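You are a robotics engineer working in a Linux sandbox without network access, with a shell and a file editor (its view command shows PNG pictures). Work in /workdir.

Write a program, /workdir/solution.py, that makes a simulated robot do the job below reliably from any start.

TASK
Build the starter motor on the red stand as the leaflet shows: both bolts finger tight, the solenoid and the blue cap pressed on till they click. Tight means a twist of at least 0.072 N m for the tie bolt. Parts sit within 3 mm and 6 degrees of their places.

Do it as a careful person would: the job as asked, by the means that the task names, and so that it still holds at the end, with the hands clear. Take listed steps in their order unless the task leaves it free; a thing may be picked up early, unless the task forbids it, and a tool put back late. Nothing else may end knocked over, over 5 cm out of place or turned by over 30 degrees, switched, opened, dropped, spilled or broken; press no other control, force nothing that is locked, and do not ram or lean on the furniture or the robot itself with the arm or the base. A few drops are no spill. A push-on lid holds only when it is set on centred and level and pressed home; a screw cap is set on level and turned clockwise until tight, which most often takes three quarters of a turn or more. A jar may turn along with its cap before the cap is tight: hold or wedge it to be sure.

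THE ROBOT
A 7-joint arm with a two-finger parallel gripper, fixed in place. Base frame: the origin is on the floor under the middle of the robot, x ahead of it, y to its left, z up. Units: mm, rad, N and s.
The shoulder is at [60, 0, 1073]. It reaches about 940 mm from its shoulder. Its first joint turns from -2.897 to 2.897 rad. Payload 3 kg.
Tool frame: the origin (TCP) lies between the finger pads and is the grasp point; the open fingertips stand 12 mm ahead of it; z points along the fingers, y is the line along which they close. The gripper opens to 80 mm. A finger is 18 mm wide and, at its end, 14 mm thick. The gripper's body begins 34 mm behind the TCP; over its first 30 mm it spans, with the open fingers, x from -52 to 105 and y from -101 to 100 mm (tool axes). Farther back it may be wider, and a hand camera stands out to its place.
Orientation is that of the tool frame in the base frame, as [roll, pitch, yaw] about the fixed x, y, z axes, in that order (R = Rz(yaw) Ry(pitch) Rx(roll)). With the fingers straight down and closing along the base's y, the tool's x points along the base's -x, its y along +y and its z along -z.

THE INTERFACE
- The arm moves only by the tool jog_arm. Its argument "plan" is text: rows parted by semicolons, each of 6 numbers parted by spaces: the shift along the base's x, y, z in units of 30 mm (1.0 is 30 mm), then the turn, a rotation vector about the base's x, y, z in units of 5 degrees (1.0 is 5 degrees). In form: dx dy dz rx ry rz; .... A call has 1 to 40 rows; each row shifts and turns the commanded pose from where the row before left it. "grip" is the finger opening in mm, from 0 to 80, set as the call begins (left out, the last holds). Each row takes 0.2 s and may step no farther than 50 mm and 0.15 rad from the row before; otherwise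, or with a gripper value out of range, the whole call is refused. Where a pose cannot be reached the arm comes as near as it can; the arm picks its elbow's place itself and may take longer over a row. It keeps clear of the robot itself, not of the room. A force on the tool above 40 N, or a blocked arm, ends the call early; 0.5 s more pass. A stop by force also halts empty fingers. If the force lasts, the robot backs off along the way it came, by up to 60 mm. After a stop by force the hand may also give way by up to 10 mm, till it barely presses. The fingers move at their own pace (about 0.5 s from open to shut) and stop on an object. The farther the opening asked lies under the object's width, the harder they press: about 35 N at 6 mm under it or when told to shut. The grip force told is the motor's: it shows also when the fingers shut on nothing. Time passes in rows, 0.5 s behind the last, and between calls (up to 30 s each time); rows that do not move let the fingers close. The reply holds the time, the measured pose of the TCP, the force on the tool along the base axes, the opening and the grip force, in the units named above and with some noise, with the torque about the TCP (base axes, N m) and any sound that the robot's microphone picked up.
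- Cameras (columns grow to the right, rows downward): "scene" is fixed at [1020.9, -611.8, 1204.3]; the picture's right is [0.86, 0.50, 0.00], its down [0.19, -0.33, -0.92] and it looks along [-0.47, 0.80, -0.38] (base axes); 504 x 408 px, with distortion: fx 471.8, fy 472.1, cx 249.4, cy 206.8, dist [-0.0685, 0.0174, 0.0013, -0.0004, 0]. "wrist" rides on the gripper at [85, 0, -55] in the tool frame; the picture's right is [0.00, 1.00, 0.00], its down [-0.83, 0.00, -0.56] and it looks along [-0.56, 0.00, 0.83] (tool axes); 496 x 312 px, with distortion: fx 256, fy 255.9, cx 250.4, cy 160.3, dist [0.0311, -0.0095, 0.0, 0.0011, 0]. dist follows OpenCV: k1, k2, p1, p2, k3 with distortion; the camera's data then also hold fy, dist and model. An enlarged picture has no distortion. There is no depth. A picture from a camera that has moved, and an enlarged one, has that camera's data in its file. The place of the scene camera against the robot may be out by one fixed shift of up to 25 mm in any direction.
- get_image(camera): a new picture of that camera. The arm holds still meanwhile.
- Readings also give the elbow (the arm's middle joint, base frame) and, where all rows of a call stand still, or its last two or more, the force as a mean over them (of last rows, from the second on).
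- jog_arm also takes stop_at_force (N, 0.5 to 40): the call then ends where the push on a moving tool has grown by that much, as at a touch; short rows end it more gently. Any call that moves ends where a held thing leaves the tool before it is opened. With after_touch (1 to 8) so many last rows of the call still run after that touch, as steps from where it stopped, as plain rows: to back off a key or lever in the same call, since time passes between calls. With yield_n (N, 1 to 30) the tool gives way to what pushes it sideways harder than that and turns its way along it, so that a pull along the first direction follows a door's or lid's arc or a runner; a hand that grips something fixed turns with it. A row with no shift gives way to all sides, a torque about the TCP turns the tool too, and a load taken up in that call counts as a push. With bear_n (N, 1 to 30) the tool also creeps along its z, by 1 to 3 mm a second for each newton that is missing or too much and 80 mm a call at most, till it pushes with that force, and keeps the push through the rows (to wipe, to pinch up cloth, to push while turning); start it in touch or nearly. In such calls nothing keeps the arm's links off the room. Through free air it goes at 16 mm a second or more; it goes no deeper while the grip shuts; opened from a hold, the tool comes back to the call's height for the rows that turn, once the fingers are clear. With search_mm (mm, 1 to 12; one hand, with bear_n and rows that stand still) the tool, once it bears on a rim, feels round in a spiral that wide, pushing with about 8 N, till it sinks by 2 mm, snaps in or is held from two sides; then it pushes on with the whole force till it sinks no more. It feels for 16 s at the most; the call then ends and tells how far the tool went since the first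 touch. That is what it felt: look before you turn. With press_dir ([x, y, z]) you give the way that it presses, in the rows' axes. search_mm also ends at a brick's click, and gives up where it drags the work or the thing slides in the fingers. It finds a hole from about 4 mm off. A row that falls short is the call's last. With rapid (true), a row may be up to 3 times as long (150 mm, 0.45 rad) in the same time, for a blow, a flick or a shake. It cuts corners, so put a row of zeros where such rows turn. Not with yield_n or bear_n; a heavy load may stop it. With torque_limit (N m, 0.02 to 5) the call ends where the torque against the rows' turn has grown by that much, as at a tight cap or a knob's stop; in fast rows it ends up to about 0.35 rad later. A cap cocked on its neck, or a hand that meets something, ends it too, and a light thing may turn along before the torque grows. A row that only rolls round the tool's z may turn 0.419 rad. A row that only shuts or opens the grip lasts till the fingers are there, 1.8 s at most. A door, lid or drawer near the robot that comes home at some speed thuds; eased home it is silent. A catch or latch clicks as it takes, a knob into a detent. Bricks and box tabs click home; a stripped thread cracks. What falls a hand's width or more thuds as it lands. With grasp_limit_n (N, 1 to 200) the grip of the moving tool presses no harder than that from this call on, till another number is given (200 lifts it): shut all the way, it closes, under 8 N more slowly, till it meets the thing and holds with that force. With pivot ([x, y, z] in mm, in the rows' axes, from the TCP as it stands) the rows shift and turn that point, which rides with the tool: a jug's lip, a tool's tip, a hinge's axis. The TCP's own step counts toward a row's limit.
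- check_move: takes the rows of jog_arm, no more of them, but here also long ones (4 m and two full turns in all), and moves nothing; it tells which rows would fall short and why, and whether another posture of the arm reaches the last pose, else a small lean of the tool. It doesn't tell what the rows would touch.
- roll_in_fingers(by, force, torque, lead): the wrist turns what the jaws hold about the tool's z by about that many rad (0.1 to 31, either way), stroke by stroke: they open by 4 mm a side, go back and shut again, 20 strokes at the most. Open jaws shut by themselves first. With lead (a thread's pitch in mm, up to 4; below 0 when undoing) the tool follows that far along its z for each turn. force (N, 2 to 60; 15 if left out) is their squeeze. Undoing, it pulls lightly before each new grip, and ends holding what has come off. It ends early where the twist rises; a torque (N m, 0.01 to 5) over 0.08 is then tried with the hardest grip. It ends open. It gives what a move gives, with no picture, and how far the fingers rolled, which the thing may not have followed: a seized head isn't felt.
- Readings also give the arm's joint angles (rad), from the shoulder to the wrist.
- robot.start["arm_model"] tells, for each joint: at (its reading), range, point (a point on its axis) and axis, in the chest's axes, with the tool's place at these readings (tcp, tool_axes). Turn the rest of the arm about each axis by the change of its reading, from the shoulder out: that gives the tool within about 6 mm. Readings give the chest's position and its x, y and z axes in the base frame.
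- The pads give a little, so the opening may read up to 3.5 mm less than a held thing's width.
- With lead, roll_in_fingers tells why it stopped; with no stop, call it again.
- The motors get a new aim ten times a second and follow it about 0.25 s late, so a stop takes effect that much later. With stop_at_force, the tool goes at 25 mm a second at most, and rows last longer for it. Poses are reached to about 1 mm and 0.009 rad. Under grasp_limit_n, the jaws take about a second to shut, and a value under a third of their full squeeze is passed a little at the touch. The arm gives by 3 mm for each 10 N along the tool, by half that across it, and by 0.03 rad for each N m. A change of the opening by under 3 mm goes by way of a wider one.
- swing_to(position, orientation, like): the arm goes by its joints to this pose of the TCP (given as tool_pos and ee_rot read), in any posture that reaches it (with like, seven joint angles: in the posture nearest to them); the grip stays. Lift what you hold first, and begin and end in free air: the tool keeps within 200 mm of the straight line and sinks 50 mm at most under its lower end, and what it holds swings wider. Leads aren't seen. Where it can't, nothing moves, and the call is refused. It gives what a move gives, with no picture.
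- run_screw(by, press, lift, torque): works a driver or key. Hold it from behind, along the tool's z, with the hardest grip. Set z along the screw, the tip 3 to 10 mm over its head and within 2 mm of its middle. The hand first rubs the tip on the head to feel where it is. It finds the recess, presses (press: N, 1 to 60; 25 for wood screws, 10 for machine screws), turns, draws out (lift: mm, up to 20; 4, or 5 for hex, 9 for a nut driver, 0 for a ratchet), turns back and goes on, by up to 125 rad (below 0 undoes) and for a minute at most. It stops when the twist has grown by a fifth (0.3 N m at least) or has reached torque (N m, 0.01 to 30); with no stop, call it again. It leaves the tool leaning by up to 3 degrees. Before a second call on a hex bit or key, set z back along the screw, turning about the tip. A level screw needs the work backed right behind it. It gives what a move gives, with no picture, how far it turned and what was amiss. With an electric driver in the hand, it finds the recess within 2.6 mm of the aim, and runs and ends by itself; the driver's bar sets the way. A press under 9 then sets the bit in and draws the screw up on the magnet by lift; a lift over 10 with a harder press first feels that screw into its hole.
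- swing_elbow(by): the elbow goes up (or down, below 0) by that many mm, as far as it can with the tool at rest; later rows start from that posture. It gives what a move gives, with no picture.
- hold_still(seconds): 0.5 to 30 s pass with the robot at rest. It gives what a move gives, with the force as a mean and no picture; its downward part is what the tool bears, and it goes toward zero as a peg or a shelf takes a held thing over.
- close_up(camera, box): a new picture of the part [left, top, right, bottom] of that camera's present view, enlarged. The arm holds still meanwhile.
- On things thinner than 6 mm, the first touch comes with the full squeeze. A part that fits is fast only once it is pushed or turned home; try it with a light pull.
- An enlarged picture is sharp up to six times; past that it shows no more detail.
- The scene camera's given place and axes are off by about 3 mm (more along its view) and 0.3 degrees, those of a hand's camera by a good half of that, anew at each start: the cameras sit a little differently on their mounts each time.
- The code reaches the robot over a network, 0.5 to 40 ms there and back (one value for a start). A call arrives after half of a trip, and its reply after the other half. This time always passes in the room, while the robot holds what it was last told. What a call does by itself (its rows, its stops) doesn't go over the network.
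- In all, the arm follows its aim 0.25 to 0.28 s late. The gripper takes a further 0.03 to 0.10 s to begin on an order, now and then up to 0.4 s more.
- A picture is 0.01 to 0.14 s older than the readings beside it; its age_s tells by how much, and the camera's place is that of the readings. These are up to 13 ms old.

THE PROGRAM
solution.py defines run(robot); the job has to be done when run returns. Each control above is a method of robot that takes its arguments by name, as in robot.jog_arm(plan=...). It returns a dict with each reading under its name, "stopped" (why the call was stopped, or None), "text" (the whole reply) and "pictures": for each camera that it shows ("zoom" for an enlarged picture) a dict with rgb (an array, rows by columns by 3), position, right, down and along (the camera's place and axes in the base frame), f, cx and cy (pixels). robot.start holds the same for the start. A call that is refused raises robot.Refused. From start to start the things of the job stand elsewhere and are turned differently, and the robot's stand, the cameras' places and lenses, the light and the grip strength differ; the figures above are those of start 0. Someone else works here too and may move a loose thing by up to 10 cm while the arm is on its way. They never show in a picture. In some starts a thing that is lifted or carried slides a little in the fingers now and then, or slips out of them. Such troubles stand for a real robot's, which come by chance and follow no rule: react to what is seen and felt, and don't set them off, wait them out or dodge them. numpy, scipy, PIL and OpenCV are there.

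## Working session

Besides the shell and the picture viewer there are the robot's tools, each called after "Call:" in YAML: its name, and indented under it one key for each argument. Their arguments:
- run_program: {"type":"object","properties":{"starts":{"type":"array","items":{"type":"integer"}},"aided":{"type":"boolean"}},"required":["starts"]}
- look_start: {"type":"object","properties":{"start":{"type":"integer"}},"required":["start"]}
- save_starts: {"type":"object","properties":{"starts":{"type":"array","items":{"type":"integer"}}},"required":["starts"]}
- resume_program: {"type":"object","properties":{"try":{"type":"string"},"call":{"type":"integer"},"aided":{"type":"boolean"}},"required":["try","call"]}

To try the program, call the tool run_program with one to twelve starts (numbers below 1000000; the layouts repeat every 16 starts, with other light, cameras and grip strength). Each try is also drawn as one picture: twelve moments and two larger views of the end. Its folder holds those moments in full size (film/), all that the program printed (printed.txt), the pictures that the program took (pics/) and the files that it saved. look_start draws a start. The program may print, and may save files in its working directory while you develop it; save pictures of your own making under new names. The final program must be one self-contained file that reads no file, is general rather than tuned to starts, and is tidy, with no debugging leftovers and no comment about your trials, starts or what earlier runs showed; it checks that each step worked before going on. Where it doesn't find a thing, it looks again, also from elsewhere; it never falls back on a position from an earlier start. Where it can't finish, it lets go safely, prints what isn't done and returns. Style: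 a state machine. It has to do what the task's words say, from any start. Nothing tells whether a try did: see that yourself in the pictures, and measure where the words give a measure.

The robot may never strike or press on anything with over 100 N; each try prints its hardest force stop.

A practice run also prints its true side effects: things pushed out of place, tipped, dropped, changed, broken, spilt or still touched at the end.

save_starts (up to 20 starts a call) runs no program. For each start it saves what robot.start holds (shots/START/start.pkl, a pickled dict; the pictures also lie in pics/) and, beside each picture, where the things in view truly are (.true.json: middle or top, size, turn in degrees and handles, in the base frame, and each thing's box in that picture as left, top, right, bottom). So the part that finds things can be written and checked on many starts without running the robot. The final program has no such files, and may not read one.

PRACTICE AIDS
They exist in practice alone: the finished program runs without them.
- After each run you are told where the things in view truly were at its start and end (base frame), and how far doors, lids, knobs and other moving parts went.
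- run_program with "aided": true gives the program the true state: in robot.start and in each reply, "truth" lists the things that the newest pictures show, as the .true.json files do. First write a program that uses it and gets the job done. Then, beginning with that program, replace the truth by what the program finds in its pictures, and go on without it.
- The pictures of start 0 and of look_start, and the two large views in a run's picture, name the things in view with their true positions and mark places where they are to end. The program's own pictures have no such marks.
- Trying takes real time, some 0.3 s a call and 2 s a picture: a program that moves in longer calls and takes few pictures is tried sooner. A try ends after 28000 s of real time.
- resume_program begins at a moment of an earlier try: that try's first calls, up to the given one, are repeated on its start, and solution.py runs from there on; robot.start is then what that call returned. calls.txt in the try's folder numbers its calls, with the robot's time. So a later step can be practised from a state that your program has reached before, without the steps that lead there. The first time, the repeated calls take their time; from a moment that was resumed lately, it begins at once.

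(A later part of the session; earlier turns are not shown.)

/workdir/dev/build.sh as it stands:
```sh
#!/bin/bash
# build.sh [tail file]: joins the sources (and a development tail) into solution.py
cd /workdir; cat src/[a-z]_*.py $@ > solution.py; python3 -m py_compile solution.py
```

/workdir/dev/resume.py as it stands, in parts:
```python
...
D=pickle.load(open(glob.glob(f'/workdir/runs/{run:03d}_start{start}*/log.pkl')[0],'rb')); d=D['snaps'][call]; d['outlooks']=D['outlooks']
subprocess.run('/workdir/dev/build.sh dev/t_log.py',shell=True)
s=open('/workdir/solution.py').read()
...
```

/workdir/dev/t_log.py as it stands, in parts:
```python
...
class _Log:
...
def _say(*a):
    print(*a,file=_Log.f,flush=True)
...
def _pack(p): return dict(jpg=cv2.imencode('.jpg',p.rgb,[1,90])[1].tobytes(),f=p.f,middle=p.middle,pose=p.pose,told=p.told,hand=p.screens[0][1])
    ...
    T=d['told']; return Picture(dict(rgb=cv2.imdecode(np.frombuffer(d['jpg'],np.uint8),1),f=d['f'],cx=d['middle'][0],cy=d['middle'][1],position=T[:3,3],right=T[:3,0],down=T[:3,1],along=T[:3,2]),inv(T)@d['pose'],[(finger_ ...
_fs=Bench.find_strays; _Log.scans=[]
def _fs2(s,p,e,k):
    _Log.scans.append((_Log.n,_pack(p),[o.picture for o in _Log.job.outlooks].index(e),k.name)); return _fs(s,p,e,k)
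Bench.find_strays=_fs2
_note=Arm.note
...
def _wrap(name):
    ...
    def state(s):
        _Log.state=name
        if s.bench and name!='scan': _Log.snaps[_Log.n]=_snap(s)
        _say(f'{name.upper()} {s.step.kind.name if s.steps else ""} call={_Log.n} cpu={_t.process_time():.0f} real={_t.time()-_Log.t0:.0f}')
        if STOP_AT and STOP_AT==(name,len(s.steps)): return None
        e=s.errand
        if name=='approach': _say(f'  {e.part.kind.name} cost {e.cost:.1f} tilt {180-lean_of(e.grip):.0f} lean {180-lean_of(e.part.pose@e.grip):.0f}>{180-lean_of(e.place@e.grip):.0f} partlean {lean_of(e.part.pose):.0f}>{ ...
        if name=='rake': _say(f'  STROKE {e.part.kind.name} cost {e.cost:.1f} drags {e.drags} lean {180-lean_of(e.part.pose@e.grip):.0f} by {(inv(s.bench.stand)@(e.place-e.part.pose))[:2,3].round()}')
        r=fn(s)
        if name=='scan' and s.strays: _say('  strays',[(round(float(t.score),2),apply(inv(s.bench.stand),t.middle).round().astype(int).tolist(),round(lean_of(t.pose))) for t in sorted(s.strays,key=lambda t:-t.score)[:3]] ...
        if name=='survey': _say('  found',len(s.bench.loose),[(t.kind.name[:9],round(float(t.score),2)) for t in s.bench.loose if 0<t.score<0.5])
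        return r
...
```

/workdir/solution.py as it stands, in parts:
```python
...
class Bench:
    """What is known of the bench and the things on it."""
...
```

```bash
cd /workdir && cat src/f_plan.py
```

```text
# ---------------------------------------------------------------------------- planning

# The hand's body, the box on its back, the camera, the camera's stalk, the wrist, its handle and its plug.
HAND_POINTS = box_points([box(-19, 19, -101, 101, -100, -34), box(-25, 25, -85, 85, -100, -38),
                          box(-52, -21, -19, 19, -100, -56), box(74, 118, -16, 16, -95, -52),
                          box(21, 74, -7, 7, -105, -72), box(-45, 45, -35, 25, -200, -105),
                          box(-35, 35, -92, 45, -170, -105), box(-20, 20, 0, 105, -125, -100)], 9)
FOREARM_POINTS = np.array([
    *[(x, y, z) for x, z, _ in circle(52, 0) for y in range(-50, 131, 20)],
    *[(x, y, z) for x in range(20, 300, 20) for y in np.linspace(-55, 135 - x / 4, 9) for z in (-55, 55)]])
AWKWARD = 30    # an errand's cost above which a detour is worth a thought


@cache
def finger_points(opening):
    return box_points(finger_boxes(opening), 4)


def arm_points(hand):
    return np.vstack([apply(hand, HAND_POINTS), apply(posture(hand)[0], FOREARM_POINTS)])


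def headroom(relief, hand, points, margin):
    """How far the hand could sink before the arm, or these points in its frame, come too near to a thing."""
    return min(relief.gap(apply(hand, np.vstack([points, HAND_POINTS])), margin).min(),
               relief.gap(apply(posture(hand)[0], FOREARM_POINTS), 50).min() + 30)


def lean_cost(lean):
    return lean / 16 + (lean / 35) ** 2


def finger_cost(relief, hand, opening):
    return relief.nearness(apply(hand, finger_points(opening)), 0, 5) / 2


def arm_cost(relief, hand):
    """How awkward this pose of the hand is; infinite if it is out of reach or touches something."""
    if lean_of(hand) < 100:
        return np.inf
    for points in (HAND_POINTS[::23], HAND_POINTS):
        body = apply(hand, points)
        cost = 2 * relief.nearness(body, 2, 16)
        if cost == np.inf or body[:, 2].min() < relief.floor + 4 or norm(apply(hand, (0, 0, -207)) - SHOULDER) > 805:
            return np.inf
    wrist, room = posture(hand)
    cost += 2 * relief.nearness(apply(wrist, FOREARM_POINTS), 7, 50) if room > 0 else np.inf
    aside = heading_of(hand) - bearing_of(hand[:3, 3])
    return cost + max(0, 25 - room) ** 2 / 100 + lean_cost(180 - lean_of(hand)) + ((aside - 20) / 80) ** 2


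@dataclass
class Grip:
    cost: float
    band: Band
    hand: np.ndarray    # its pose in the part's frame


@cache
def grips_on(kind, standing):
    """The ways in which the fingers can hold a part, closing along its y."""
    found = []
    offsets = (0, -3, 3, -5, 5) if standing else (0, -3, 3, -5, 5, -6, 6, -7, 7, -8, 8)
    for band in kind.bands[:1 if standing else None]:
        for tilt, share, offset in itertools.product(range(-150, 151, 5), (0, 0.5, 1), offsets):
            corner = 9 * abs(turn('y', tilt)[0]).sum()
            height = band.low + share * (band.high - band.low - 4) + corner
            hand = shift(offset, 0, height) @ attitude(0, tilt) @ shift(z=-PAD_MIDDLE)
            axis = apply(inv(hand), [(0, 0, z) for z in np.arange(band.low, band.high, 0.5)])
            contact = (abs(axis - (0, 0, PAD_MIDDLE)) < 9).all(1).sum() / 2
            around = apply(hand, np.vstack([HAND_POINTS, finger_points(band.width + 1)]))
            if contact >= 3 and min(solid.distance(around).min() for solid in kind.solids) > 0:
                x, _, z = inv(hand)[:3, 3] - CAMERA_PLACE
                foot_in_view = abs(np.degrees(np.arctan2(-x, z)) - CAMERA_SQUINT) < 30
                cost = 20 / contact + 2 * share + tilt % 2 + abs(offset) * (3 if standing else 0.33) + 8 * (not foot_in_view)
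                found.append(Grip(cost, band, hand))
    return found


def skews_for(part):
    """The ways in which the hand may be askew as it shuts on a part, each with its cost."""
    rolls = (0, -6, 6, -12, 12) if part.stands and not part.kind.rests_at else (0,)
    asides = (0, -24, 24) if part.stands and part.kind.height < 15 else (0,)
    return [(abs(roll) + abs(aside) / 3, shift(y=aside) @ turn('x', roll)) for roll in rolls for aside in asides]


@dataclass
class Errand:
    """A plan to take a part and to set it down or, with no band to grip, to rake it along."""
    cost: float = np.inf
    part: Thing = None
    band: Band = None
    grip: np.ndarray = None     # the hand's pose in the part's frame
    skew: np.ndarray = None     # from there, the hand's pose as it takes the part
    opening: float = 0          # of the fingers as they come down
    place: np.ndarray = None    # the part's pose at the end
    final: bool = False         # whether that is on the motor
    drags: bool = False         # whether a stroke bears on top of the part, or pushes it from behind


def cheapest(errands):
    return min(errands, key=lambda errand: errand.cost)


def plan_errand(relief, part, places, final=False):
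    """The grip that serves best both for taking a part and for setting it at one of the places."""
    kind, known = part.kind, {}

    def placing_cost(hand, band):
        key = band.width, *hand.round(2).flat
        if key not in known:
            hand = shift(z=band.drop * final) @ hand
            known[key] = arm_cost(relief, hand) + finger_cost(relief, hand, band.width + 6) + final * (band.drop / 7) ** 2
        return known[key]

    if lean_of(part.pose) > 172:
        headings = [(0, heading) for heading in range(45, 405, 90 if kind is BRUSHES else 45)]
    elif not part.stands:
        headings = [(abs(roll) / 4, part.uphill + side + roll) for side in (0, 180) for roll in (0, -10, 10, -25, 25)]
    elif kind.flats:
        headings = [(0, flat + side) for flat in kind.flats for side in (-90, 90)]
    else:
        headings = [(4 * bool(heading % 15), heading) for heading in range(0, 360, 5)]
    options, skews = [], skews_for(part)
    for grip, (odd, heading) in itertools.product(grips_on(kind, part.stands), headings):
        hand = turn('z', heading) @ grip.hand
        if (lean := 180 - lean_of(part.pose @ hand)) < 62:
            options += [(grip.cost + odd + cost, lean_cost(lean), grip.band, hand, skew) for cost, skew in skews]
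    best = Errand()
    for cost, leaning, band, hand, skew in sorted(options, key=lambda option: sum(option[:2])):
        if 2 * (cost + leaning) > best.cost:
            break
        taking = part.pose @ hand @ skew
        cost += 20 * sum(norm(rotation_between(taking, balked)) < 0.2 for balked in part.balked)
        if (cost := cost + arm_cost(relief, taking)) < best.cost:
            width = band.width + 2 * abs(skew[1, 3])
            cost, opening = min((cost + finger_cost(relief, taking, width + play) + 12 / play, min(width + play, 80))
                                for play in (14, 6))
            for place in places if cost < best.cost else ():
                if (total := cost + placing_cost(place @ hand, band)) < best.cost:
                    best = Errand(total, part, band, hand, skew, opening, place, final)
    return best


def plan_fitting(bench, part, step):
    seat = bench.stand @ shift(*step.seat) @ shift(z=step.proud)
    seats = [seat @ turn('z', yaw) for yaw in range(0, 360, step.kind.period if step.kind.keyed else 15)]
    return plan_errand(bench.relief(part), part, seats, final=True)


def parking_attitudes(part):
    """How a part may be put down, the best first: its pose over the origin and the ways it may face."""
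    kind, lean = part.kind, lean_of(part.pose)
    lying = min(kind.rests, key=lambda rest: abs(lean_of(rest) - 80))
    if lean < 40 or lean < 120 and kind not in (CARRIER, ARMATURE, BOLT):
        yield np.eye(4), range(0, 360, 30)
    if lean > 8 and kind.height > kind.radius:
        yield lying, (120, 135, 150)
        yield lying, range(0, 360, 45)
    if lean > 120:      # let go at a slant, it tips over by itself
        for slant, height in ((95, 0), (95, 15)) if kind is CARRIER else ((70, 20), (62, 45)):
            sunk = Thing(kind, turn('y', slant)).skin()[:, 2].min()
            yield shift(z=height - sunk) @ turn('y', slant), range(0, 360, 45)


def plan_parking(bench, part):
    """An errand that leaves a part where, and so that, it is easier to take."""
    relief, spots, best = bench.relief(part), bench.free_spots(part, 3), Errand()
    if part.kind is ARMATURE and lean_of(part.pose) < 40:
        spots = [apply(bench.block, (*SPARE_HOLE, ARMATURE.rests_at))]
    spins = range(0, 360, 45) if lean_of(part.pose) > 172 else (part.uphill,)
    for rest, yaws in parking_attitudes(part):
        places = [shift(*spot) @ turn('z', bearing_of(spot) + yaw) @ rest @ turn('z', 180 - spin)
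                  for spot, yaw, spin in itertools.product(spots, yaws, spins) if norm((spot - part.middle)[:2]) > 20]
        best = cheapest([best, plan_errand(relief, part, places)])
        if best.cost < AWKWARD or part.stands:
            break
    return replace(best, cost=best.cost + AWKWARD - 5 + 15 * part.parked)


def plan_stroke(bench, part):
    """A stroke of the shut fingertips that brings a part farther into the open."""
    relief, with_part, skin = bench.relief(part), bench.relief(), part.skin()
    floor, lies = skin[:, 2].min(), 45 < lean_of(part.pose) < 120
    frame = turn('z', np.degrees(np.arctan2(part.pose[1, 2], part.pose[0, 2])))
    attitudes = [attitude(heading, tilt) @ turn('x', roll) for heading, tilt, roll in
                 itertools.product(range(0, 360, 15), (0, -15, 15, -30, 30, -45), (0, -10, 10))]
    best = Errand()
    for angle in (0, 20, 90, 160, 180, 200, 270, 340) if lies else range(0, 360, 30):
        direction, drags = (frame @ turn('z', angle))[:3, 0], lies and angle % 180 != 90
        lengths = itertools.takewhile(lambda length: relief.gap(skin + length * direction, 0).min() > -3,
                                      range(20, 170, 10))
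        cost, length = min(((bench.crowding(relief, part.middle + length * direction) + length / 20, length)
                            for length in lengths), default=(np.inf, 0))
        if cost > bench.crowding(relief, part.middle):
            continue
        if drags:
            spots = apply(part.pose, [(0, 0, share * part.kind.height) for share in (0.2, 0.5, 0.8)])
            spots = [spot - (0, 0, with_part.gap(spot, 0) - 2) for spot in spots if (spot - part.middle) @ direction > -1]
        else:
            behind = part.middle + (((skin - part.middle) @ direction).min() - 19) * direction
            spots = [np.r_[behind[:2], floor + height] for height in (2, 8, 16) if floor + height < part.top - 2]
        for spot, hand in itertools.product(spots, attitudes):
            tips = apply(hand, finger_points(0))
            hand = shift(*spot - tips[tips[:, 2] < tips[:, 2].min() + 1].mean(0)) @ hand
            total = cost + with_part.nearness(apply(hand, finger_points(0)), 0, 1) / 10
            for share in np.linspace(0, 1, 5):
                if total < best.cost:
                    on_way = shift(*share * length * direction) @ hand
                    total += (arm_cost(relief, on_way) + finger_cost(relief, on_way, 0)) / 15
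            if total < best.cost:
                best = Errand(total, part, grip=inv(part.pose) @ hand, skew=np.eye(4),
                              place=shift(*length * direction) @ part.pose, drags=drags)
    return best


def plan_moving(bench, parts, step):
    """The errand that fits one of the parts or, where that is awkward, parks it."""
    errands = [plan_fitting(bench, part, step) for part in parts]
    if cheapest(errands).cost > AWKWARD:
        errands += [plan_parking(bench, part) for part in parts]
    return cheapest(errands)


def plan_step(bench, step):
    """The next errand of a step. It may be to clear another part out of the way."""
    parts = [thing for thing in bench.loose if thing.kind is step.kind]
    errand, cleared = plan_moving(bench, parts, step), copy.copy(bench)
    if errand.cost > 2 * AWKWARD:
        others = [thing for thing in bench.loose if thing.kind not in (BOLT, step.kind) and thing.top > parts[0].middle[2]
                  and norm((thing.middle - parts[0].middle)[:2]) < 50 + thing.top - bench.height]
        for group in (*itertools.combinations(others, 1), others) if others else ():
            cleared.loose = [thing for thing in bench.loose if thing not in group]
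            if plan_moving(cleared, parts, step).cost < errand.cost - AWKWARD:
                if (clearing := cheapest(plan_parking(bench, other) for other in group)).part:
                    return clearing
    return errand if errand.part else cheapest(plan_stroke(bench, part) for part in parts)


def walled_in(bench):
    """The loose parts that the motor, once it has grown, would keep the arm from."""
    later = copy.copy(bench)
    later.loose, later.fitted = list(bench.loose), list(bench.fitted)
    for step in LEAFLET[len(bench.fitted):]:
        for part in [thing for thing in later.loose if thing.kind is step.kind]:
            behind = apply(inv(bench.stand), part.middle)[1] > 0 and not part.kind.rests_at
            if behind and len(later.fitted) > 7 and plan_fitting(later, part, step).cost > AWKWARD:
                yield part
            later.loose.remove(part)
        later.fitted.append(Thing(step.kind, bench.stand @ shift(*step.seat)))


def plan_view(bench, thing, heading, distance):
    """A pose of the hand, as near to this heading as may be, from which the camera sees a thing."""
    relief, target = bench.relief(), thing.neck[:3, 3] if thing.stands else thing.middle
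    rim = circle(0.6 * thing.kind.radius, thing.top + 1) + (*target[:2], 0)
    options = sorted((abs(aside) / 30 + abs(slant - 22) / 10 + farther / 25, aside, slant, farther)
                     for aside in range(-180, 180, 20) for slant in range(-18, 53, 10) for farther in (0, 50, 110, 180))
    best = np.inf, None
    for cost, aside, slant, farther in options:
        if cost > best[0]:
            break
        view = viewpoint(target, heading + aside, slant, distance + farther)
        if reach_left(view) > 8 and headroom(relief, view, finger_points(80), 12) > 5:
            rays = np.linspace(rim, apply(view, CAMERA_PLACE), 80)
            cost += 12 * (relief.gap(rays, 0) < 0).any(0).mean()
            best = min(best, (cost, view), key=lambda option: option[0])
    return best[1]


def at_height(pose, z):
    return shift(z=z - pose[2, 3]) @ pose


def lowest_heights(relief, track, points, margin):
    """For each pose of the hand: the TCP's least height at which the arm and these points keep the margin."""
    return np.array([hand[2, 3] - headroom(relief, hand, points, margin) for hand in track])


def high_route(bench, start, goal):
    """The corners of a way for the empty hand: up, over everything, and down."""
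    points = np.vstack([finger_points(0), finger_points(80)])[::5]
    level = lowest_heights(bench.relief(), [start, *rows_along((start, goal), 10)], points, 12).max() + 8
    if norm((goal - start)[:2, 3]) > 90:
        level = max(level, bench.height + 130)
    return [at_height(end, level) for end in (start, goal) if end[2, 3] < level] + [goal]


def low_route(bench, start, goal, part, held):
    """The rows of a way to above the goal on which a carried part, should it fall, comes to least harm."""
    relief, load = bench.relief(part), Thing(part.kind, held).skin()
    points = np.vstack([finger_points(part.kind.bands[0].width)[::5], load])
    first, way = coordinates(start), coordinates(goal) - coordinates(start)
    across = np.r_[way[1], -way[0], 0, 0, 0, 0] / max(norm(way[:2]), 150)
    routes = []
    for aside, share in [(0, 0.5), *itertools.product((-160, -100, -50, 50, 100, 160), (0.15, 0.5, 0.9))]:
        track = [start, *rows_along((start, hand_at(first + share * way + aside * across), goal), 10)]
        heights = ndimage.maximum_filter1d(lowest_heights(relief, track, points, 7), 5) + 9
        heights[-1] = max(heights[-1], goal[2, 3])
        hurdles, count = ndimage.label([relief.height_at(apply(hand, load), 12).max() > 0.5 for hand in track])
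        for hurdle in range(1, count + 1):
            heights[hurdles == hurdle] = heights[hurdles == hurdle].max()
        route = [at_height(hand, z) for hand, z in zip(track, heights)]
        strays = (min(apply(inv(bench.stand), hand[:3, 3])[1] for hand in route[len(route) // 4:]) < -190
                  or min(map(reach_left, route[::3])) < -2)
        routes.append((strays, (heights - start[2, 3] + 25 + 150 * (hurdles > 0)).sum(), route))
    route = min(routes, key=lambda option: option[:2])[2]
    return [row for leg in ((start, route[0]), route) for row in rows_along(leg, 22)]
```

```bash
cd /workdir && sed -n 1,300p src/g_job.py
```

```text
# ---------------------------------------------------------------------------- the job

SURE_LEAD, GOOD_LEAD, FAINT_LEAD = 99, 1.5, 0.6     # scores of the places at which a lost part may be


def polar(bearing, radius, z):
    return apply(shift(*SHOULDER[:2]) @ turn('z', bearing), (radius, 0, z))


@dataclass(eq=False)
class Outlook:
    """A view of the bench from above."""
    hand: np.ndarray
    target: np.ndarray
    picture: Picture = None


def outlooks_over(bench, turned):
    """Views that cover the bench: a sweep from the robot's side, and one from over the far parts."""
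    bearings = bearing_of(bench.stand[:3, 3]) + turned + np.arange(84, -85, -14)
    for sweep, aside, slant, middle, radii in ((bearings, 0, 14, 590, (410, 600, 820)),
                                               (bearings[::-1] + 7, 180, 0, 760, (660, 860))):
        for bearing in sweep:
            hand = viewpoint(polar(bearing, middle, bench.height), bearing + aside, slant, 465, 0)
            for target in (polar(bearing, radius, bench.height) for radius in radii):
                (x, y, _), (hand_x, _, _) = apply(inv(bench.stand), [target, hand[:3, 3]])
                if abs(x - 60) < 640 and abs(y) < 350 and hand_x > -470:
                    yield Outlook(hand, target)


class Trouble(Exception):
    """The job cannot go on."""


class Bump(Exception):
    """The arm met something on its way."""


class Job:
    """The state machine. Each state is a method that returns the next state."""

    def __init__(self, robot):
        self.robot = robot
        self.arm = Arm(robot)
        self.camera = HandCamera(robot, self.arm)
        self.steps = list(LEAFLET)
        self.tries = Counter()
        self.bench = self.errand = None
        self.held = None        # the part's pose in the hand
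        self.source = None      # and where it was taken from
        self.views = []         # pictures of the part that is about to be taken
        self.outlooks = []      # the bench as it looked at first
        self.unsearched = []    # those outlooks from which a lost part has not been sought yet
        self.leads = []         # where it may be
        self.followed = []      # and where it is not
        self.doubts = []        # what is done but could not be confirmed
        self.trouble = None     # why the job was given up

    def run(self, state):
        while state:
            try:
                state = state()
            except Bump:
                state = self.draw_back
            except (Trouble, self.robot.Refused) as trouble:
                state = None if state == self.let_go else self.let_go if self.trouble else self.put_back
                self.trouble = self.trouble or trouble
        self.report()

    def report(self):
        if self.steps:
            print(f'Stopped at the {self.step.kind.name}: {self.trouble}.')
            print('Not done:', ', '.join(step.kind.name for step in self.steps))
        else:
            print('The starter motor is built.')
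        for doubt in self.doubts:
            print('Not confirmed:', doubt)

    # ------------------------------------------------------------------------ helpers

    @property
    def step(self):
        return self.steps[0]

    @property
    def part(self):
        return self.errand.part

    @property
    def seat(self):
        return self.bench.stand @ shift(*self.step.seat)

    def pin_offset(self):
        """How far the pin for a planet gear stands from its proper place."""
        if not self.errand.final or self.step.kind is not PLANET:
            return np.zeros(3)
        pins = apply(self.bench.fitted[1].pose, [(*pin, 54) for pin in PINS])
        return min(pins - self.seat[:3, 3], key=norm)

    def sunk(self, pose):
        """How far the part has to rise from this pose to come out of its hole."""
        return max(0, -self.bench.relief(self.part).gap(pose[:3, 3], 0)) * (lean_of(pose) < 20)

    def destination(self):
        """The hand's pose at which the part is let go, and how far above that it begins to engage."""
        errand = self.errand
        drop, entry = errand.band.drop, self.part.kind.entry - self.step.proud
        if not errand.final:
            drop, entry = 0, self.sunk(errand.place)
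        return shift(*self.pin_offset() + (0, 0, drop)) @ errand.place @ inv(self.held), entry - drop

    def above_part(self, hand, gap):
        """This pose of the hand, raised till the fingers are that far above the part."""
        return shift(z=self.part.top + gap - apply(hand, finger_points(self.errand.opening))[:, 2].min()) @ hand

    def holds(self):
        return self.arm.opening > 1.5

    def clicked(self):
        heard = self.arm.sounds.split('pop')[-1]    # with a pop, a catch comes undone
        return 'snap' in heard or 'click' in heard

    def again(self, state, why, most):
        self.tries[why] += 1
        if self.tries[why] > most:
            raise Trouble(why)
        return state

    def travel(self, goal, opening):
        """Takes the empty hand to the goal. The fingers move only once they are clear."""
        arm, route, gently = self.arm, high_route(self.bench, self.arm.aim, goal), {}
        if len(route) > 1 and route[0][2, 3] > arm.aim[2, 3] and abs(opening - arm.opening) > 1:
            arm.move(route.pop(0))
        if len(route) > 1 and norm((route[-2] - goal)[:2]) < 0.01 and self.bench.is_tight_for(goal):
            if arm.move(*route[:-1], grip=float(opening)):
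                raise Bump
            arm.raise_elbow()
            route, gently = [goal], {'step': 5, 'stop_at_force': 8}
        if arm.move(*route, grip=float(opening), **gently):
            raise Bump

    def untwist(self):
        """Takes a twist out of the arm, high above the bench."""
        if self.arm.is_twisted():
            bearing = bearing_of(self.bench.stand[:3, 3])
            clear = shift(*polar(bearing, 480, self.bench.height + 340)) @ attitude(bearing)
            self.arm.move(*high_route(self.bench, self.arm.aim, clear))
            if self.arm.pose[2, 3] < clear[2, 3] - 40:
                raise Bump
            self.arm.straighten(clear)

    def look_at(self, thing, heading, distance, margin=8):
        """A picture of a thing, from as near to this side and distance as the arm allows."""
        view = plan_view(self.bench, thing, heading, distance)
        if view is None:
            raise Trouble(f'there is no view of the {thing.kind.name}')
        self.untwist()
        self.travel(view, 80)
        return self.shoot(thing, margin)

    def shoot(self, thing, margin=8):
        """A picture of a thing that knows what else may hide it."""
        picture = self.camera.shoot(thing.bounds(margin))
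        picture.screens += self.bench.solids_near(thing.middle, 130, thing.pose)
        return picture

    def look_out(self, outlook):
        if norm((outlook.hand - self.arm.aim)[:3, 3]) > 5:
            self.untwist()
            self.travel(outlook.hand, 80)
        return self.camera.shoot(outlook.target, 2.5)

    def two_views(self, thing, margin=8):
        """Pictures of a thing under the hand: one from here and one from farther round."""
        distance = 130 + thing.kind.height - thing.kind.bands[0].low
        return [self.shoot(thing, margin), self.look_at(thing, heading_of(self.arm.aim) + 50, distance, margin)]

    def sits_right(self):
        kind, off = self.part.kind, inv(self.seat) @ self.part.pose
        turned = abs(wrap(yaw_of(off), kind.period)) if kind.keyed else 0
        return norm(off[:2, 3]) < 2.5 and off[2, 3] < self.step.proud + 1.6 and max(turned, lean_of(off)) < 3.5

    def carrier_swing(self, pictures):
        """Sees where the planet gears have pushed their carrier. Returns how far they have turned it."""
        bench, (carrier, *gears) = self.bench, self.bench.fitted[1:]
        for thing in (carrier, *gears):
            for picture in pictures:
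                picture.screens[1:] = bench.solids_near(thing.middle, 130, thing.pose)
            thing.pose = refit(pictures, thing.kind, thing.pose).pose
        x, y, _ = bench.stand[:3, :3].T @ np.transpose([gear.middle - carrier.middle for gear in (*gears, self.part)])
        swing = wrap(np.degrees(np.arctan2(-x, y)), 120).mean()
        if len(gears) == 2:
            carrier.pose[:3, :3] = (bench.stand @ turn('z', swing))[:3, :3]
        return swing

    def bracket_swing(self, pictures):
        """How far a bolt has pushed the bracket's lug aside, instead of going through it."""
        pose = next(thing.pose for thing in self.bench.fitted if thing.kind is BRACKET)
        for picture in pictures:
            picture.screens[1:] = (BOLT.solids, self.part.pose), (BRACKET.solids[:1], pose)
        return yaw_of(inv(pose) @ search(pictures, BRACKET.solids[1:], pose, 1, range(-24, 25, 2)))

    def bolt_gap(self):
        return (inv(self.seat) @ self.part.pose)[2, 3]

    def straddle(self, bolt):
        """Sets the open fingers plumb around a bolt's head."""
        head, relief = apply(bolt.pose, (0, 0, BOLT.bands[0].low + 12.5)), self.bench.relief(bolt)
        hands = sorted((shift(*head) @ attitude(yaw_of(bolt.pose) + 30 + 60 * k) for k in range(6)),
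                       key=lambda hand: arm_cost(relief, hand) + min(finger_cost(relief, shift(z=4) @ hand, 18), 30))
        for higher, hand in enumerate(hands[:3]):
            self.travel(shift(z=15) @ hand, 18)
            self.arm.move(shift(z=higher) @ hand, step=3, stop_at_force=5)
            short = self.arm.aim[2, 3] - hand[2, 3]
            if short < 2.5 and not self.arm.align(shift(z=short + bool(self.arm.stopped)) @ hand):
                return
            self.arm.rise(15, step=6)
        raise Trouble("the fingers did not get around a bolt's head")

    def roll(self, bolt, turns, torque):
        """Turns a bolt in. Returns whether the twist rose to the torque, and how far the fingers rolled."""
        self.straddle(bolt)
        angle = self.arm.joints[6]
        reply = self.robot.roll_in_fingers(by=float(2 * np.pi * turns), force=20, torque=torque, lead=BOLT_PITCH)
        self.arm.note(reply, disturbed=True)
        self.arm.rise(18, step=6)
        self.arm.roll_to(angle)
        return 'torque asked' in (reply['stopped'] or ''), reply['fingers rolled'] / (2 * np.pi)

    # ------------------------------------------------------------------------ states: looking around

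    def find_stand(self):
        if tries := self.tries['the red stand was not found']:
            bearing = (45, 0, -45)[tries - 1]
            self.arm.move(viewpoint(polar(bearing, 600, BENCH_HEIGHT), bearing, 25, 450), grip=80)
        overviews = [Picture(self.robot.get_image(camera=name)['pictures'][name]) for name in ('scene', 'wrist')]
        for place in itertools.chain(*map(red_patches, overviews)):
            self.arm.move(viewpoint(place, bearing_of(place), 18, 380), grip=80)
            picture = self.camera.shoot(place, 1.7)
            chart = Chart(shift(*place[:2], BENCH_HEIGHT), (-160, 160), (-160, 160))
            scores = chart.circle_scores([picture], [((31, 72), (26, 75), (19.4, 75)), ((23, 72), (15, 75), (11.4, 76))])
            (_, motor), (_, solenoid) = (chart.peaks(score, 1)[0] for score in scores)
            apart = (solenoid - motor)[:2, 3]
            if abs(norm(apart) - SOLENOID_X) < 5:
                self.bench = Bench(motor @ turn('z', np.degrees(np.arctan2(apart[1], apart[0]))))
                return self.calibrate
        return self.again(self.find_stand, 'the red stand was not found', 3)

    def calibrate(self):
        stand = self.bench.stand
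        middle = apply(stand, (20, 0, 65))
        corners = apply(stand, list(itertools.product((-36, 84), (-50, 50), (60, 77))))
        pictures = []
        for aside, slant, distance in ((0, 15, 300), (-80, 25, 200), (0, 50, 280), (0, 60, 170), (0, 10, 150), (80, 25, 200), (165, 15, 200)):
            self.arm.move(viewpoint(middle, bearing_of(middle) + aside, slant, distance))
            pictures.append(self.camera.shoot(corners, 6 if pictures else 1.7))
        stand, self.camera.mount = fit_mount(pictures, STAND, stand)
        self.arm.rise(self.bench.height + 330 - self.arm.aim[2, 3])
        if likeness(pictures, STAND, stand) < 0.58:
            self.camera.mount = np.eye(4)
            return self.again(self.find_stand, 'the housing on the stand was not recognised', 2)
        self.bench = Bench(stand)
        self.bench.wood = np.median(pictures[0].tones.reshape(-1, 3), 0)
        return self.survey

    def survey(self):
        bench = self.bench
        outlooks = list(outlooks_over(bench, 5 * self.tries['parts are missing']))
        for outlook in outlooks:
            outlook.picture = self.look_out(outlook)
        self.outlooks = self.outlooks or outlooks
        pictures = [outlook.picture for outlook in outlooks]
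        if bench.block is None:
            bench.find_block(pictures)
        for picture in pictures:
            picture.screens += bench.fixtures() + [(t.kind.solids, t.pose) for t in bench.loose if t.kind is ARMATURE]
        missing = Counter(step.kind for step in self.steps) - Counter(thing.kind for thing in bench.loose)
        bench.find_things(pictures, list(missing.elements()))
        if not bench.fitted:
            bench.find_clutter(pictures)
        if len(bench.loose) < len(self.steps) and not self.tries['parts are missing']:
            return self.again(self.survey, 'parts are missing', 3)
        return self.choose

    def lose(self):
        """The part may not be where it was thought to be: it fell or rolled, or someone moved it."""
        part, errand = self.part, self.errand
        poses = (shift(z=part.kind.entry / 2 * errand.final) @ errand.place,
                 part.pose if self.held is None else self.source)
        if self.held is not None:
            part.pose, self.held = self.arm.pose @ self.held, None
            self.arm.grip(self.arm.opening + 10)
            self.arm.rise(40, step=8)
        self.leads = [Thing(part.kind, pose, SURE_LEAD if norm((pose - part.pose)[:2, 3]) < 30 else GOOD_LEAD)
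                      for pose in poses]
        self.followed = []
        self.bench.loose.remove(part)
        self.unsearched = sorted(self.outlooks, key=lambda outlook: norm(outlook.target - part.middle))
        return self.again(self.examine if likeliest(self.leads).score == SURE_LEAD else self.scan, 'the part was lost', 12)
```

```bash
cd /workdir && sed -n 300,600p src/g_job.py
```

```text
    def scan(self):
        """Looks over one more stretch of the bench for something that was not there at first."""
        if not self.unsearched:
            return self.choose
        stretch = sorted(self.unsearched[:5], key=self.outlooks.index)
        pictures = [self.look_out(outlook) for outlook in stretch]
        self.leads += self.bench.find_changes(pictures, [outlook.picture for outlook in stretch], self.part.kind)
        self.unsearched = self.unsearched[5:]
        return self.examine

    def examine(self):
        """Looks closely at what is most likely to be the lost part, and then again from other sides."""
        bench, kind = self.bench, self.part.kind
        leads = [lead for lead in self.leads if lead.score >= (GOOD_LEAD if self.unsearched else FAINT_LEAD)
                 and all(norm(lead.middle - other.middle) > 20 for other in self.followed)]
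        if not leads:
            return self.scan
        found, pictures = likeliest(leads), []
        self.followed.append(found)
        for sides, margin, span, least in (((-45, 75), 25 + kind.size / 2 - kind.radius, 25 + kind.size / 4, 0.17),
                                           ((150, 15), 15, 5 + kind.size / 4, 0.27)):
            pictures = pictures[:1] + [
                self.look_at(found, bearing_of(found.middle) + side, 200 + kind.height / 2, margin) for side in sides]
            for picture in pictures:
                picture.wipe_known_edges()
            found = bench.find_stray(pictures, kind, found.middle, span)
            if found.score < least:
                return self.examine
        self.part.pose, self.part.balked = bench.set_down(pictures, found), []
        bench.loose.append(self.part)
        return self.inspect if self.errand.final and self.sits_right() else self.choose

    # ------------------------------------------------------------------------ states: taking a part

    def choose(self):
        """Decides which part to move next, how to hold it and where to take it."""
        bench = self.bench
        if self.trouble:
            return self.let_go
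        if all(thing.kind is not self.step.kind for thing in bench.loose):
            return self.again(self.survey, 'parts are missing', 3)
        errands = [plan_parking(bench, part) for part in walled_in(bench)] if self.step.kind is RING else []
        self.errand = next((errand for errand in errands if errand.part), None) or plan_step(bench, self.step)
        if not self.errand.part:
            raise Trouble('the hand cannot get at the part')
        return self.again(self.locate if self.errand.band else self.rake, 'the part was tried too often', 16)

    def rake(self):
        """Strokes a part out of a place in which the fingers cannot get around it."""
        arm, part, errand = self.arm, self.part, self.errand
        hand = part.pose @ errand.grip
        self.travel(self.above_part(hand, 12), 0)
        touched = arm.move(shift(z=-7 * errand.drags) @ hand, step=2, stop_at_force=4)
        if touched and not errand.drags:
            arm.rise(1)
        feel = {'bear_n': 5, 'press_dir': [0, 0, -1]} if touched and errand.drags else {'stop_at_force': 10}
        arm.follow(rows_along((arm.aim, errand.place @ inv(part.pose) @ arm.aim), 4.5), **feel)
        arm.move(self.above_part(arm.aim, 15), step=4)
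        part.pose = errand.place
        return self.lose

    def locate(self):
        part, kind, errand = self.part, self.part.kind, self.errand
        distance = 160 + kind.height - kind.bands[0].low * part.stands
        self.views = [self.look_at(part, heading_of(part.pose @ errand.grip), min(distance, 230))]
        self.arm.raise_elbow()
        seen = find_near(self.views, kind, part.pose, 6) if part.stands else part
        if kind in (ARMATURE, BOLT) or lean_of(seen.pose) > 0.01:
            pose = fit(self.views, kind.solids, seen.pose, (2, 2, 0, 0.03, 0.03, 0.05),
                       reaches=(1.5, 1, 0.6, 0.3), about=shift(*seen.neck[:3, 3]))
            seen = Thing(kind, pose, likeness(self.views, kind.solids, pose))
        if seen.score < 0.27:
            return self.lose
        part.pose = seen.pose
        self.errand = plan_fitting(self.bench, part, self.step) if errand.final else plan_parking(self.bench, part)
        return self.approach if self.errand.part else self.choose

    def approach(self):
        part, kind, errand = self.part, self.part.kind, self.errand
        self.travel(self.above_part(part.pose @ errand.grip @ errand.skew, 15), errand.opening)
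        picture = self.shoot(part, 5)
        lean = 0.03 * (lean_of(part.pose) > 0.01)
        pose = fit([*self.views, picture], kind.solids, part.pose, (2, 2, 0.2, lean, lean, 0.05),
                   about=shift(*part.neck[:3, 3]))
        in_sight = len(picture.outline(kind.solids, pose, 1)[0]) > 3 * kind.radius
        if in_sight and likeness([picture], kind.solids, pose) < 0.12:
            return self.again(self.locate, 'the part was not where it had been seen', 4)
        part.pose = pose
        return self.take

    def take(self):
        arm, part, errand = self.arm, self.part, self.errand
        hand = part.pose @ errand.grip @ errand.skew
        arm.align(self.above_part(hand, 5))
        if arm.move(hand, step=3, stop_at_force=5):
            if arm.pose[2, 3] > hand[2, 3] + 2:
                part.balked.append(hand)
                return self.back_off
            arm.rise(0.5)
        arm.grip(0)
        if not (self.holds() and -5 < arm.opening - errand.band.width < 3):
            return self.back_off
        x, _, z, _, tilt, _ = row_between(np.eye(4), inv(arm.pose) @ hand)
        self.held = twist((x, 0, z, 0, tilt, 0)) @ inv(errand.grip)
        self.source = part.pose
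        if (sunk := self.sunk(part.pose)) > 3:
            arm.move(shift(*part.pose[:3, 2] * (sunk + 3)) @ arm.aim, step=6)
        return self.carry

    def back_off(self):
        self.arm.grip(self.errand.opening)
        self.arm.move(self.above_part(self.arm.aim, 15), step=6)
        return self.again(self.locate, 'the part could not be gripped', 5)

    def carry(self):
        arm = self.arm
        home, entry = self.destination()
        goal = shift(z=entry + 8) @ home
        if self.holds():
            rows = low_route(self.bench, arm.aim, goal, self.part, self.held)
            if not arm.follow(rows):
                arm.raise_elbow()
                arm.move(goal, step=10)
            if arm.stopped and self.holds():
                raise Bump
        return self.check_grip if self.holds() else self.lose

    def check_grip(self):
        """Sees how the part lies in the fingers now: it may have turned or slid."""
        part, kind, hand = self.part, self.part.kind, self.arm.pose
        part.pose = hand @ self.held
        pictures = [self.shoot(part, 12)]
        if not self.holds():
            return self.lose
        part.pose = find_in_hand(pictures, part, hand)
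        self.held = inv(hand) @ part.pose
        if not kind.keyed:
            self.errand.place = self.errand.place @ turn('z', yaw_of(inv(self.errand.place) @ part.pose))
        return self.insert

    # ------------------------------------------------------------------------ states: fitting a part

    def insert(self):
        arm, final = self.arm, self.errand.final
        home, entry = self.destination()
        left = entry + 4
        arm.align(shift(z=left) @ home)
        for _ in range(6 * self.holds()):
            heights = [left]
            while heights[-1] > (1.5 if final and self.part.kind is CAN or self.errand.band.drop * final else -5):
                heights.append(heights[-1] - (3 if 6 < heights[-1] < left - 8 else 1))
            touched = arm.follow([shift(z=height - left) @ arm.aim for height in heights[1:]], stop_at_force=8)
            before = left = arm.pose[2, 3] - home[2, 3]
            if left < 2 or not (touched and final and self.holds()):
                break
            arm.rise(-3.5, step=1.2)    # the chamfers may guide it in
            if arm.pose[2, 3] - home[2, 3] > max(before - 1, 2):
                arm.rise(3, step=3)
                arm.follow([arm.aim] * 4, bear_n=10, search_mm=3, press_dir=[0, 0, -1])
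            left = arm.pose[2, 3] - home[2, 3]
            if left < 2 or before - left < 0.7 or norm((arm.pose - home)[:2, 3]) > 3:
                break
        if not self.holds():
            return self.release if left < entry + 4 else self.lose
        if left > 2.5:
            arm.rise(entry + 8 - left, step=5)
            return self.again(self.check_grip, 'the part would not go in', 4)
        return self.release

    def release(self):
        arm, part, errand = self.arm, self.part, self.errand
        if self.pin_offset().any() and self.holds():    # the gear draws its pin to the proper place
            arm.align(at_height(errand.place @ inv(self.held), arm.pose[2, 3] + 1.5), within=0.35)
        part.pose, part.balked, self.held = errand.place, [], None
        arm.grip(errand.band.width + (6 if errand.final and not errand.band.drop else 16))
        arm.move(self.above_part(arm.aim, 15 + errand.band.drop), step=5)
        if errand.final:
            return self.inspect
        part.parked += 1
        return self.choose if part.stands or self.trouble else self.lose

    def inspect(self):
        part, kind = self.part, BOLT_HEAD if self.part.kind is BOLT else self.part.kind
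        pictures = self.two_views(Thing(kind, part.pose), {PLANET: 30, BOLT_HEAD: 16}.get(kind, 8))
        seen = refit(pictures, kind, part.pose)
        if seen.score < 0.3:
            return self.lose
        part.pose = seen.pose
        swung = kind is PLANET and abs(self.carrier_swing(pictures)) > 3.5 and self.steps[1].kind is not PLANET
        if swung or not self.sits_right() or kind is BOLT_HEAD and abs(self.bracket_swing(pictures)) > 7:
            return self.again(self.locate, 'the part does not sit right', 4)
        return {'screw': self.run_down, 'press': self.press}.get(self.step.fastening, self.tick_off)

    def run_down(self):
        """Screws a bolt in till just short of the bracket, which one tight bolt alone would tip."""
        bolt = self.part
        reached, turns = self.roll(bolt, np.clip((self.bolt_gap() - 0.25) / BOLT_PITCH, 0.1, 4), 0.08)
        pictures = self.two_views(Thing(BOLT_HEAD, bolt.pose), 16)
        bolt.pose = likeliest(refit(pictures, BOLT_HEAD, shift(z=-sunk) @ bolt.pose, 1)
                              for sunk in np.arange(turns * BOLT_PITCH, -0.5, -1)).pose
        if self.bolt_gap() > (1.2 if reached else 0.6):
            return self.again(self.run_down, 'the bolt does not go in', 7)
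        return self.tighten if self.bench.fitted[-1].kind is BOLT else self.tick_off

    def tighten(self):
        """Tightens the two bolts in turn, till neither gives any more."""
        done = self.tries['tighten']
        self.tries['tighten'] += 1
        torque = (0.06, 0.14)[done] if done < 2 else 0.1
        firm = done >= 2
        for bolt in (self.bench.fitted[-1], self.part):
            reached, turns = self.roll(bolt, 0.3 if done == 1 else 0.6, torque)
            firm = firm and reached and turns < 0.05
            picture = self.shoot(Thing(BOLT_HEAD, bolt.pose), 16)
            bolt.pose[:3, :3] = refit([picture], BOLT_HEAD, bolt.pose, 1).pose[:3, :3]
        if not firm and done < 6:
            return self.tighten
        if not firm:
            self.doubts.append('that the tie bolts are tight')
        return self.tick_off

    def press(self):
        """Presses on the part with the shut fingertips till it clicks."""
        arm, part = self.arm, self.part
        if not self.clicked():
            top, relief = shift(*part.middle[:2], part.top), self.bench.relief(part)
            hand = min((top @ attitude(yaw_of(self.seat) + side, tilt) @ shift(-6 * np.sign(tilt), 0, -12)
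                        for side in (0, 180) for tilt in range(-30, 31, 10)), key=lambda hand: arm_cost(relief, hand))
            self.travel(shift(z=8) @ hand, 0)
            if arm.rise(-20, step=1.2, stop_at_force=4):
                arm.rise(-7, step=1.5)
            arm.rise(25, step=5)
        return self.tick_off if self.clicked() else self.again(self.locate, 'the part does not click', 3)

    def tick_off(self):
        self.bench.loose.remove(self.part)
        self.bench.fitted.append(self.part)
        self.steps.pop(0)
        self.tries.clear()
        self.arm.sounds = ''
        return self.choose if self.steps else self.finish

    def finish(self):
        self.arm.rise(80)

    # ------------------------------------------------------------------------ states: giving way

    def draw_back(self):
        """Takes the hand up from whatever it has met, and tries another way."""
        self.again(None, 'the arm met something on its way', 2)
        self.arm.rise(40, step=8)
        if self.held is not None:
            return self.carry
        if not self.errand:
            return self.survey
        self.part.balked.append(self.part.pose @ self.errand.grip @ self.errand.skew)
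        return self.inspect if self.errand.final and self.sits_right() else self.choose

    def put_back(self):
        """Sets out to leave what the hand holds where it was taken from."""
        if self.held is None:
            return self.let_go
        self.errand = replace(self.errand, place=self.source, final=False)
        return self.carry

    def let_go(self):
        self.arm.grip(self.arm.opening + 10)
        self.arm.rise(max(BENCH_HEIGHT + 330 - self.arm.aim[2, 3], 10), step=10)


def run(robot):
    job = Job(robot)
    job.run(job.find_stand)
```

```bash
cd /workdir && python3 - <<'E'
p='dev/t_log.py'; s=open(p).read()
s=s.replace('''_fs=Bench.find_strays; _Log.scans=[]
def _fs2(s,p,e,k):
    _Log.scans.append((_Log.n,_pack(p),[o.picture for o in _Log.job.outlooks].index(e),k.name)); return _fs(s,p,e,k)
Bench.find_strays=_fs2''','''_fs=Bench.find_changes; _Log.scans=[]
def _fs2(s,ps,es,k):
    for p,e in zip(ps,es): _Log.scans.append((_Log.n,_pack(p),[id(o.picture) for o in _Log.job.outlooks].index(id(e)),k.name))
    return _fs(s,ps,es,k)
Bench.find_changes=_fs2''')
s=s.replace("if name=='scan' and s.strays: _say('  strays',","if name=='scan' and s.leads: _say('  leads',").replace("for t in sorted(s.strays,key=lambda t:-t.score)[:3]])","for t in sorted(s.leads,key=lambda t:-t.score)[:5]])")
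open(p,'w').write(s)
E
grep -n "strays" dev/t_log.py dev/s.sh dev/w.sh; dev/build.sh dev/t_log.py; cat dev/s.sh dev/w.sh; python3 -c "
import solution as S
print([n for n in vars(S.Job) if getattr(S.Job,n).__class__.__name__=='function' and getattr(S.Job,n).__name__=='state'])"; python3 -m pyflakes solution.py 2>&1 | head
```

```text
#!/bin/bash
# s.sh RUN: the troubles of each start
for d in /workdir/runs/$(printf %03d $1)_start*; do echo "== $(basename $d)"; python3 - $d/log.txt <<'P'
import sys,re
st='';out=[]
for l in open(sys.argv[1]):
    l=l.rstrip()
    if re.match('[A-Z_]+ ',l) and 'call=' in l: st=re.sub(r' cpu.*','',l).replace('call=','@')
    t=None
    if 'AGAIN' in l and 'bolt does not go in' not in l and 'come tight' not in l: t=l.strip()[6:]
    elif 'partlean' in l and not re.search(r'partlean [0-7]>0 .*skew \S+ ?$',l) or 'STROKE' in l: t=l.strip()
    elif re.search('leant|left the tool|thud|crack|search_mm|RESET|blocked|fell short',l): t=re.sub(r'jog_arm|\{[^}]*\}| t=\S+| g=\S+|F=\[.*?\]','',l).strip().replace('the tool went since the first touch','went').replace('it sank and bears again, or is held from two sides','SANK')[:170]
    elif l.startswith('END') or 'Error' in l: t=l
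    if t:
        if out and out[-1][1]==t: out[-1][2]+=1
        else: out.append([st,t,1])
for s,t,n in out: print(' ',s if not t.startswith('END') else '',':',t,f'x{n}' if n>1 else '')
P
done
#!/bin/bash
# w.sh RUN START FROM TO [all]: the log between two calls
python3 - "$@" <<'P'
import sys,re
run,st,a,b=map(int,sys.argv[1:5]); n=0; full=len(sys.argv)>5
for l in open(f'/workdir/runs/{run:03d}_start{st}/log.txt'):
    l=l.rstrip(); m=re.search(r'call=(\d+)|#(\d+)',l)
    if m: n=int(m[1] or m[2])
    if not a<=n<=b: continue
    if l.strip().startswith('#') and not full and not re.search('stopped|search|leant|heard|roll_in',l): continue
    if 'call=' in l and not full and not re.match('LOCATE|INSPECT|LOSE|SCAN|CHECK|TIGHT|RUN',l): continue
    l=re.sub(r' cpu=.*| t=\S+| g=\S+|jog_arm |stops so far[^|]*\|?|\{\} ','',l).replace('the tool went since the first touch','went').replace('it sank and bears again, or is held from two sides','SANK').replace('stopped in row','row')
    l=re.sub(r'\{[^}]*search[^}]*\}','SEARCH',l); l=re.sub(r"\{'stop_at_force': (\d+)\}",r'F\1',l); l=re.sub(r'(-?\d+\.\d)\d(?=[ \]])(?! stand)(?! of)',r'\1',l) if 'see' in l else l
    print(l.strip()[:200])
P
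['find_stand', 'calibrate', 'survey', 'lose', 'scan', 'examine', 'choose', 'rake', 'locate', 'approach', 'take', 'back_off', 'carry', 'check_grip', 'insert', 'release', 'inspect', 'run_down', 'tighten', 'press', 'tick_off', 'finish', 'draw_back', 'put_back', 'let_go']
python3.13: No module named pyflakes
```

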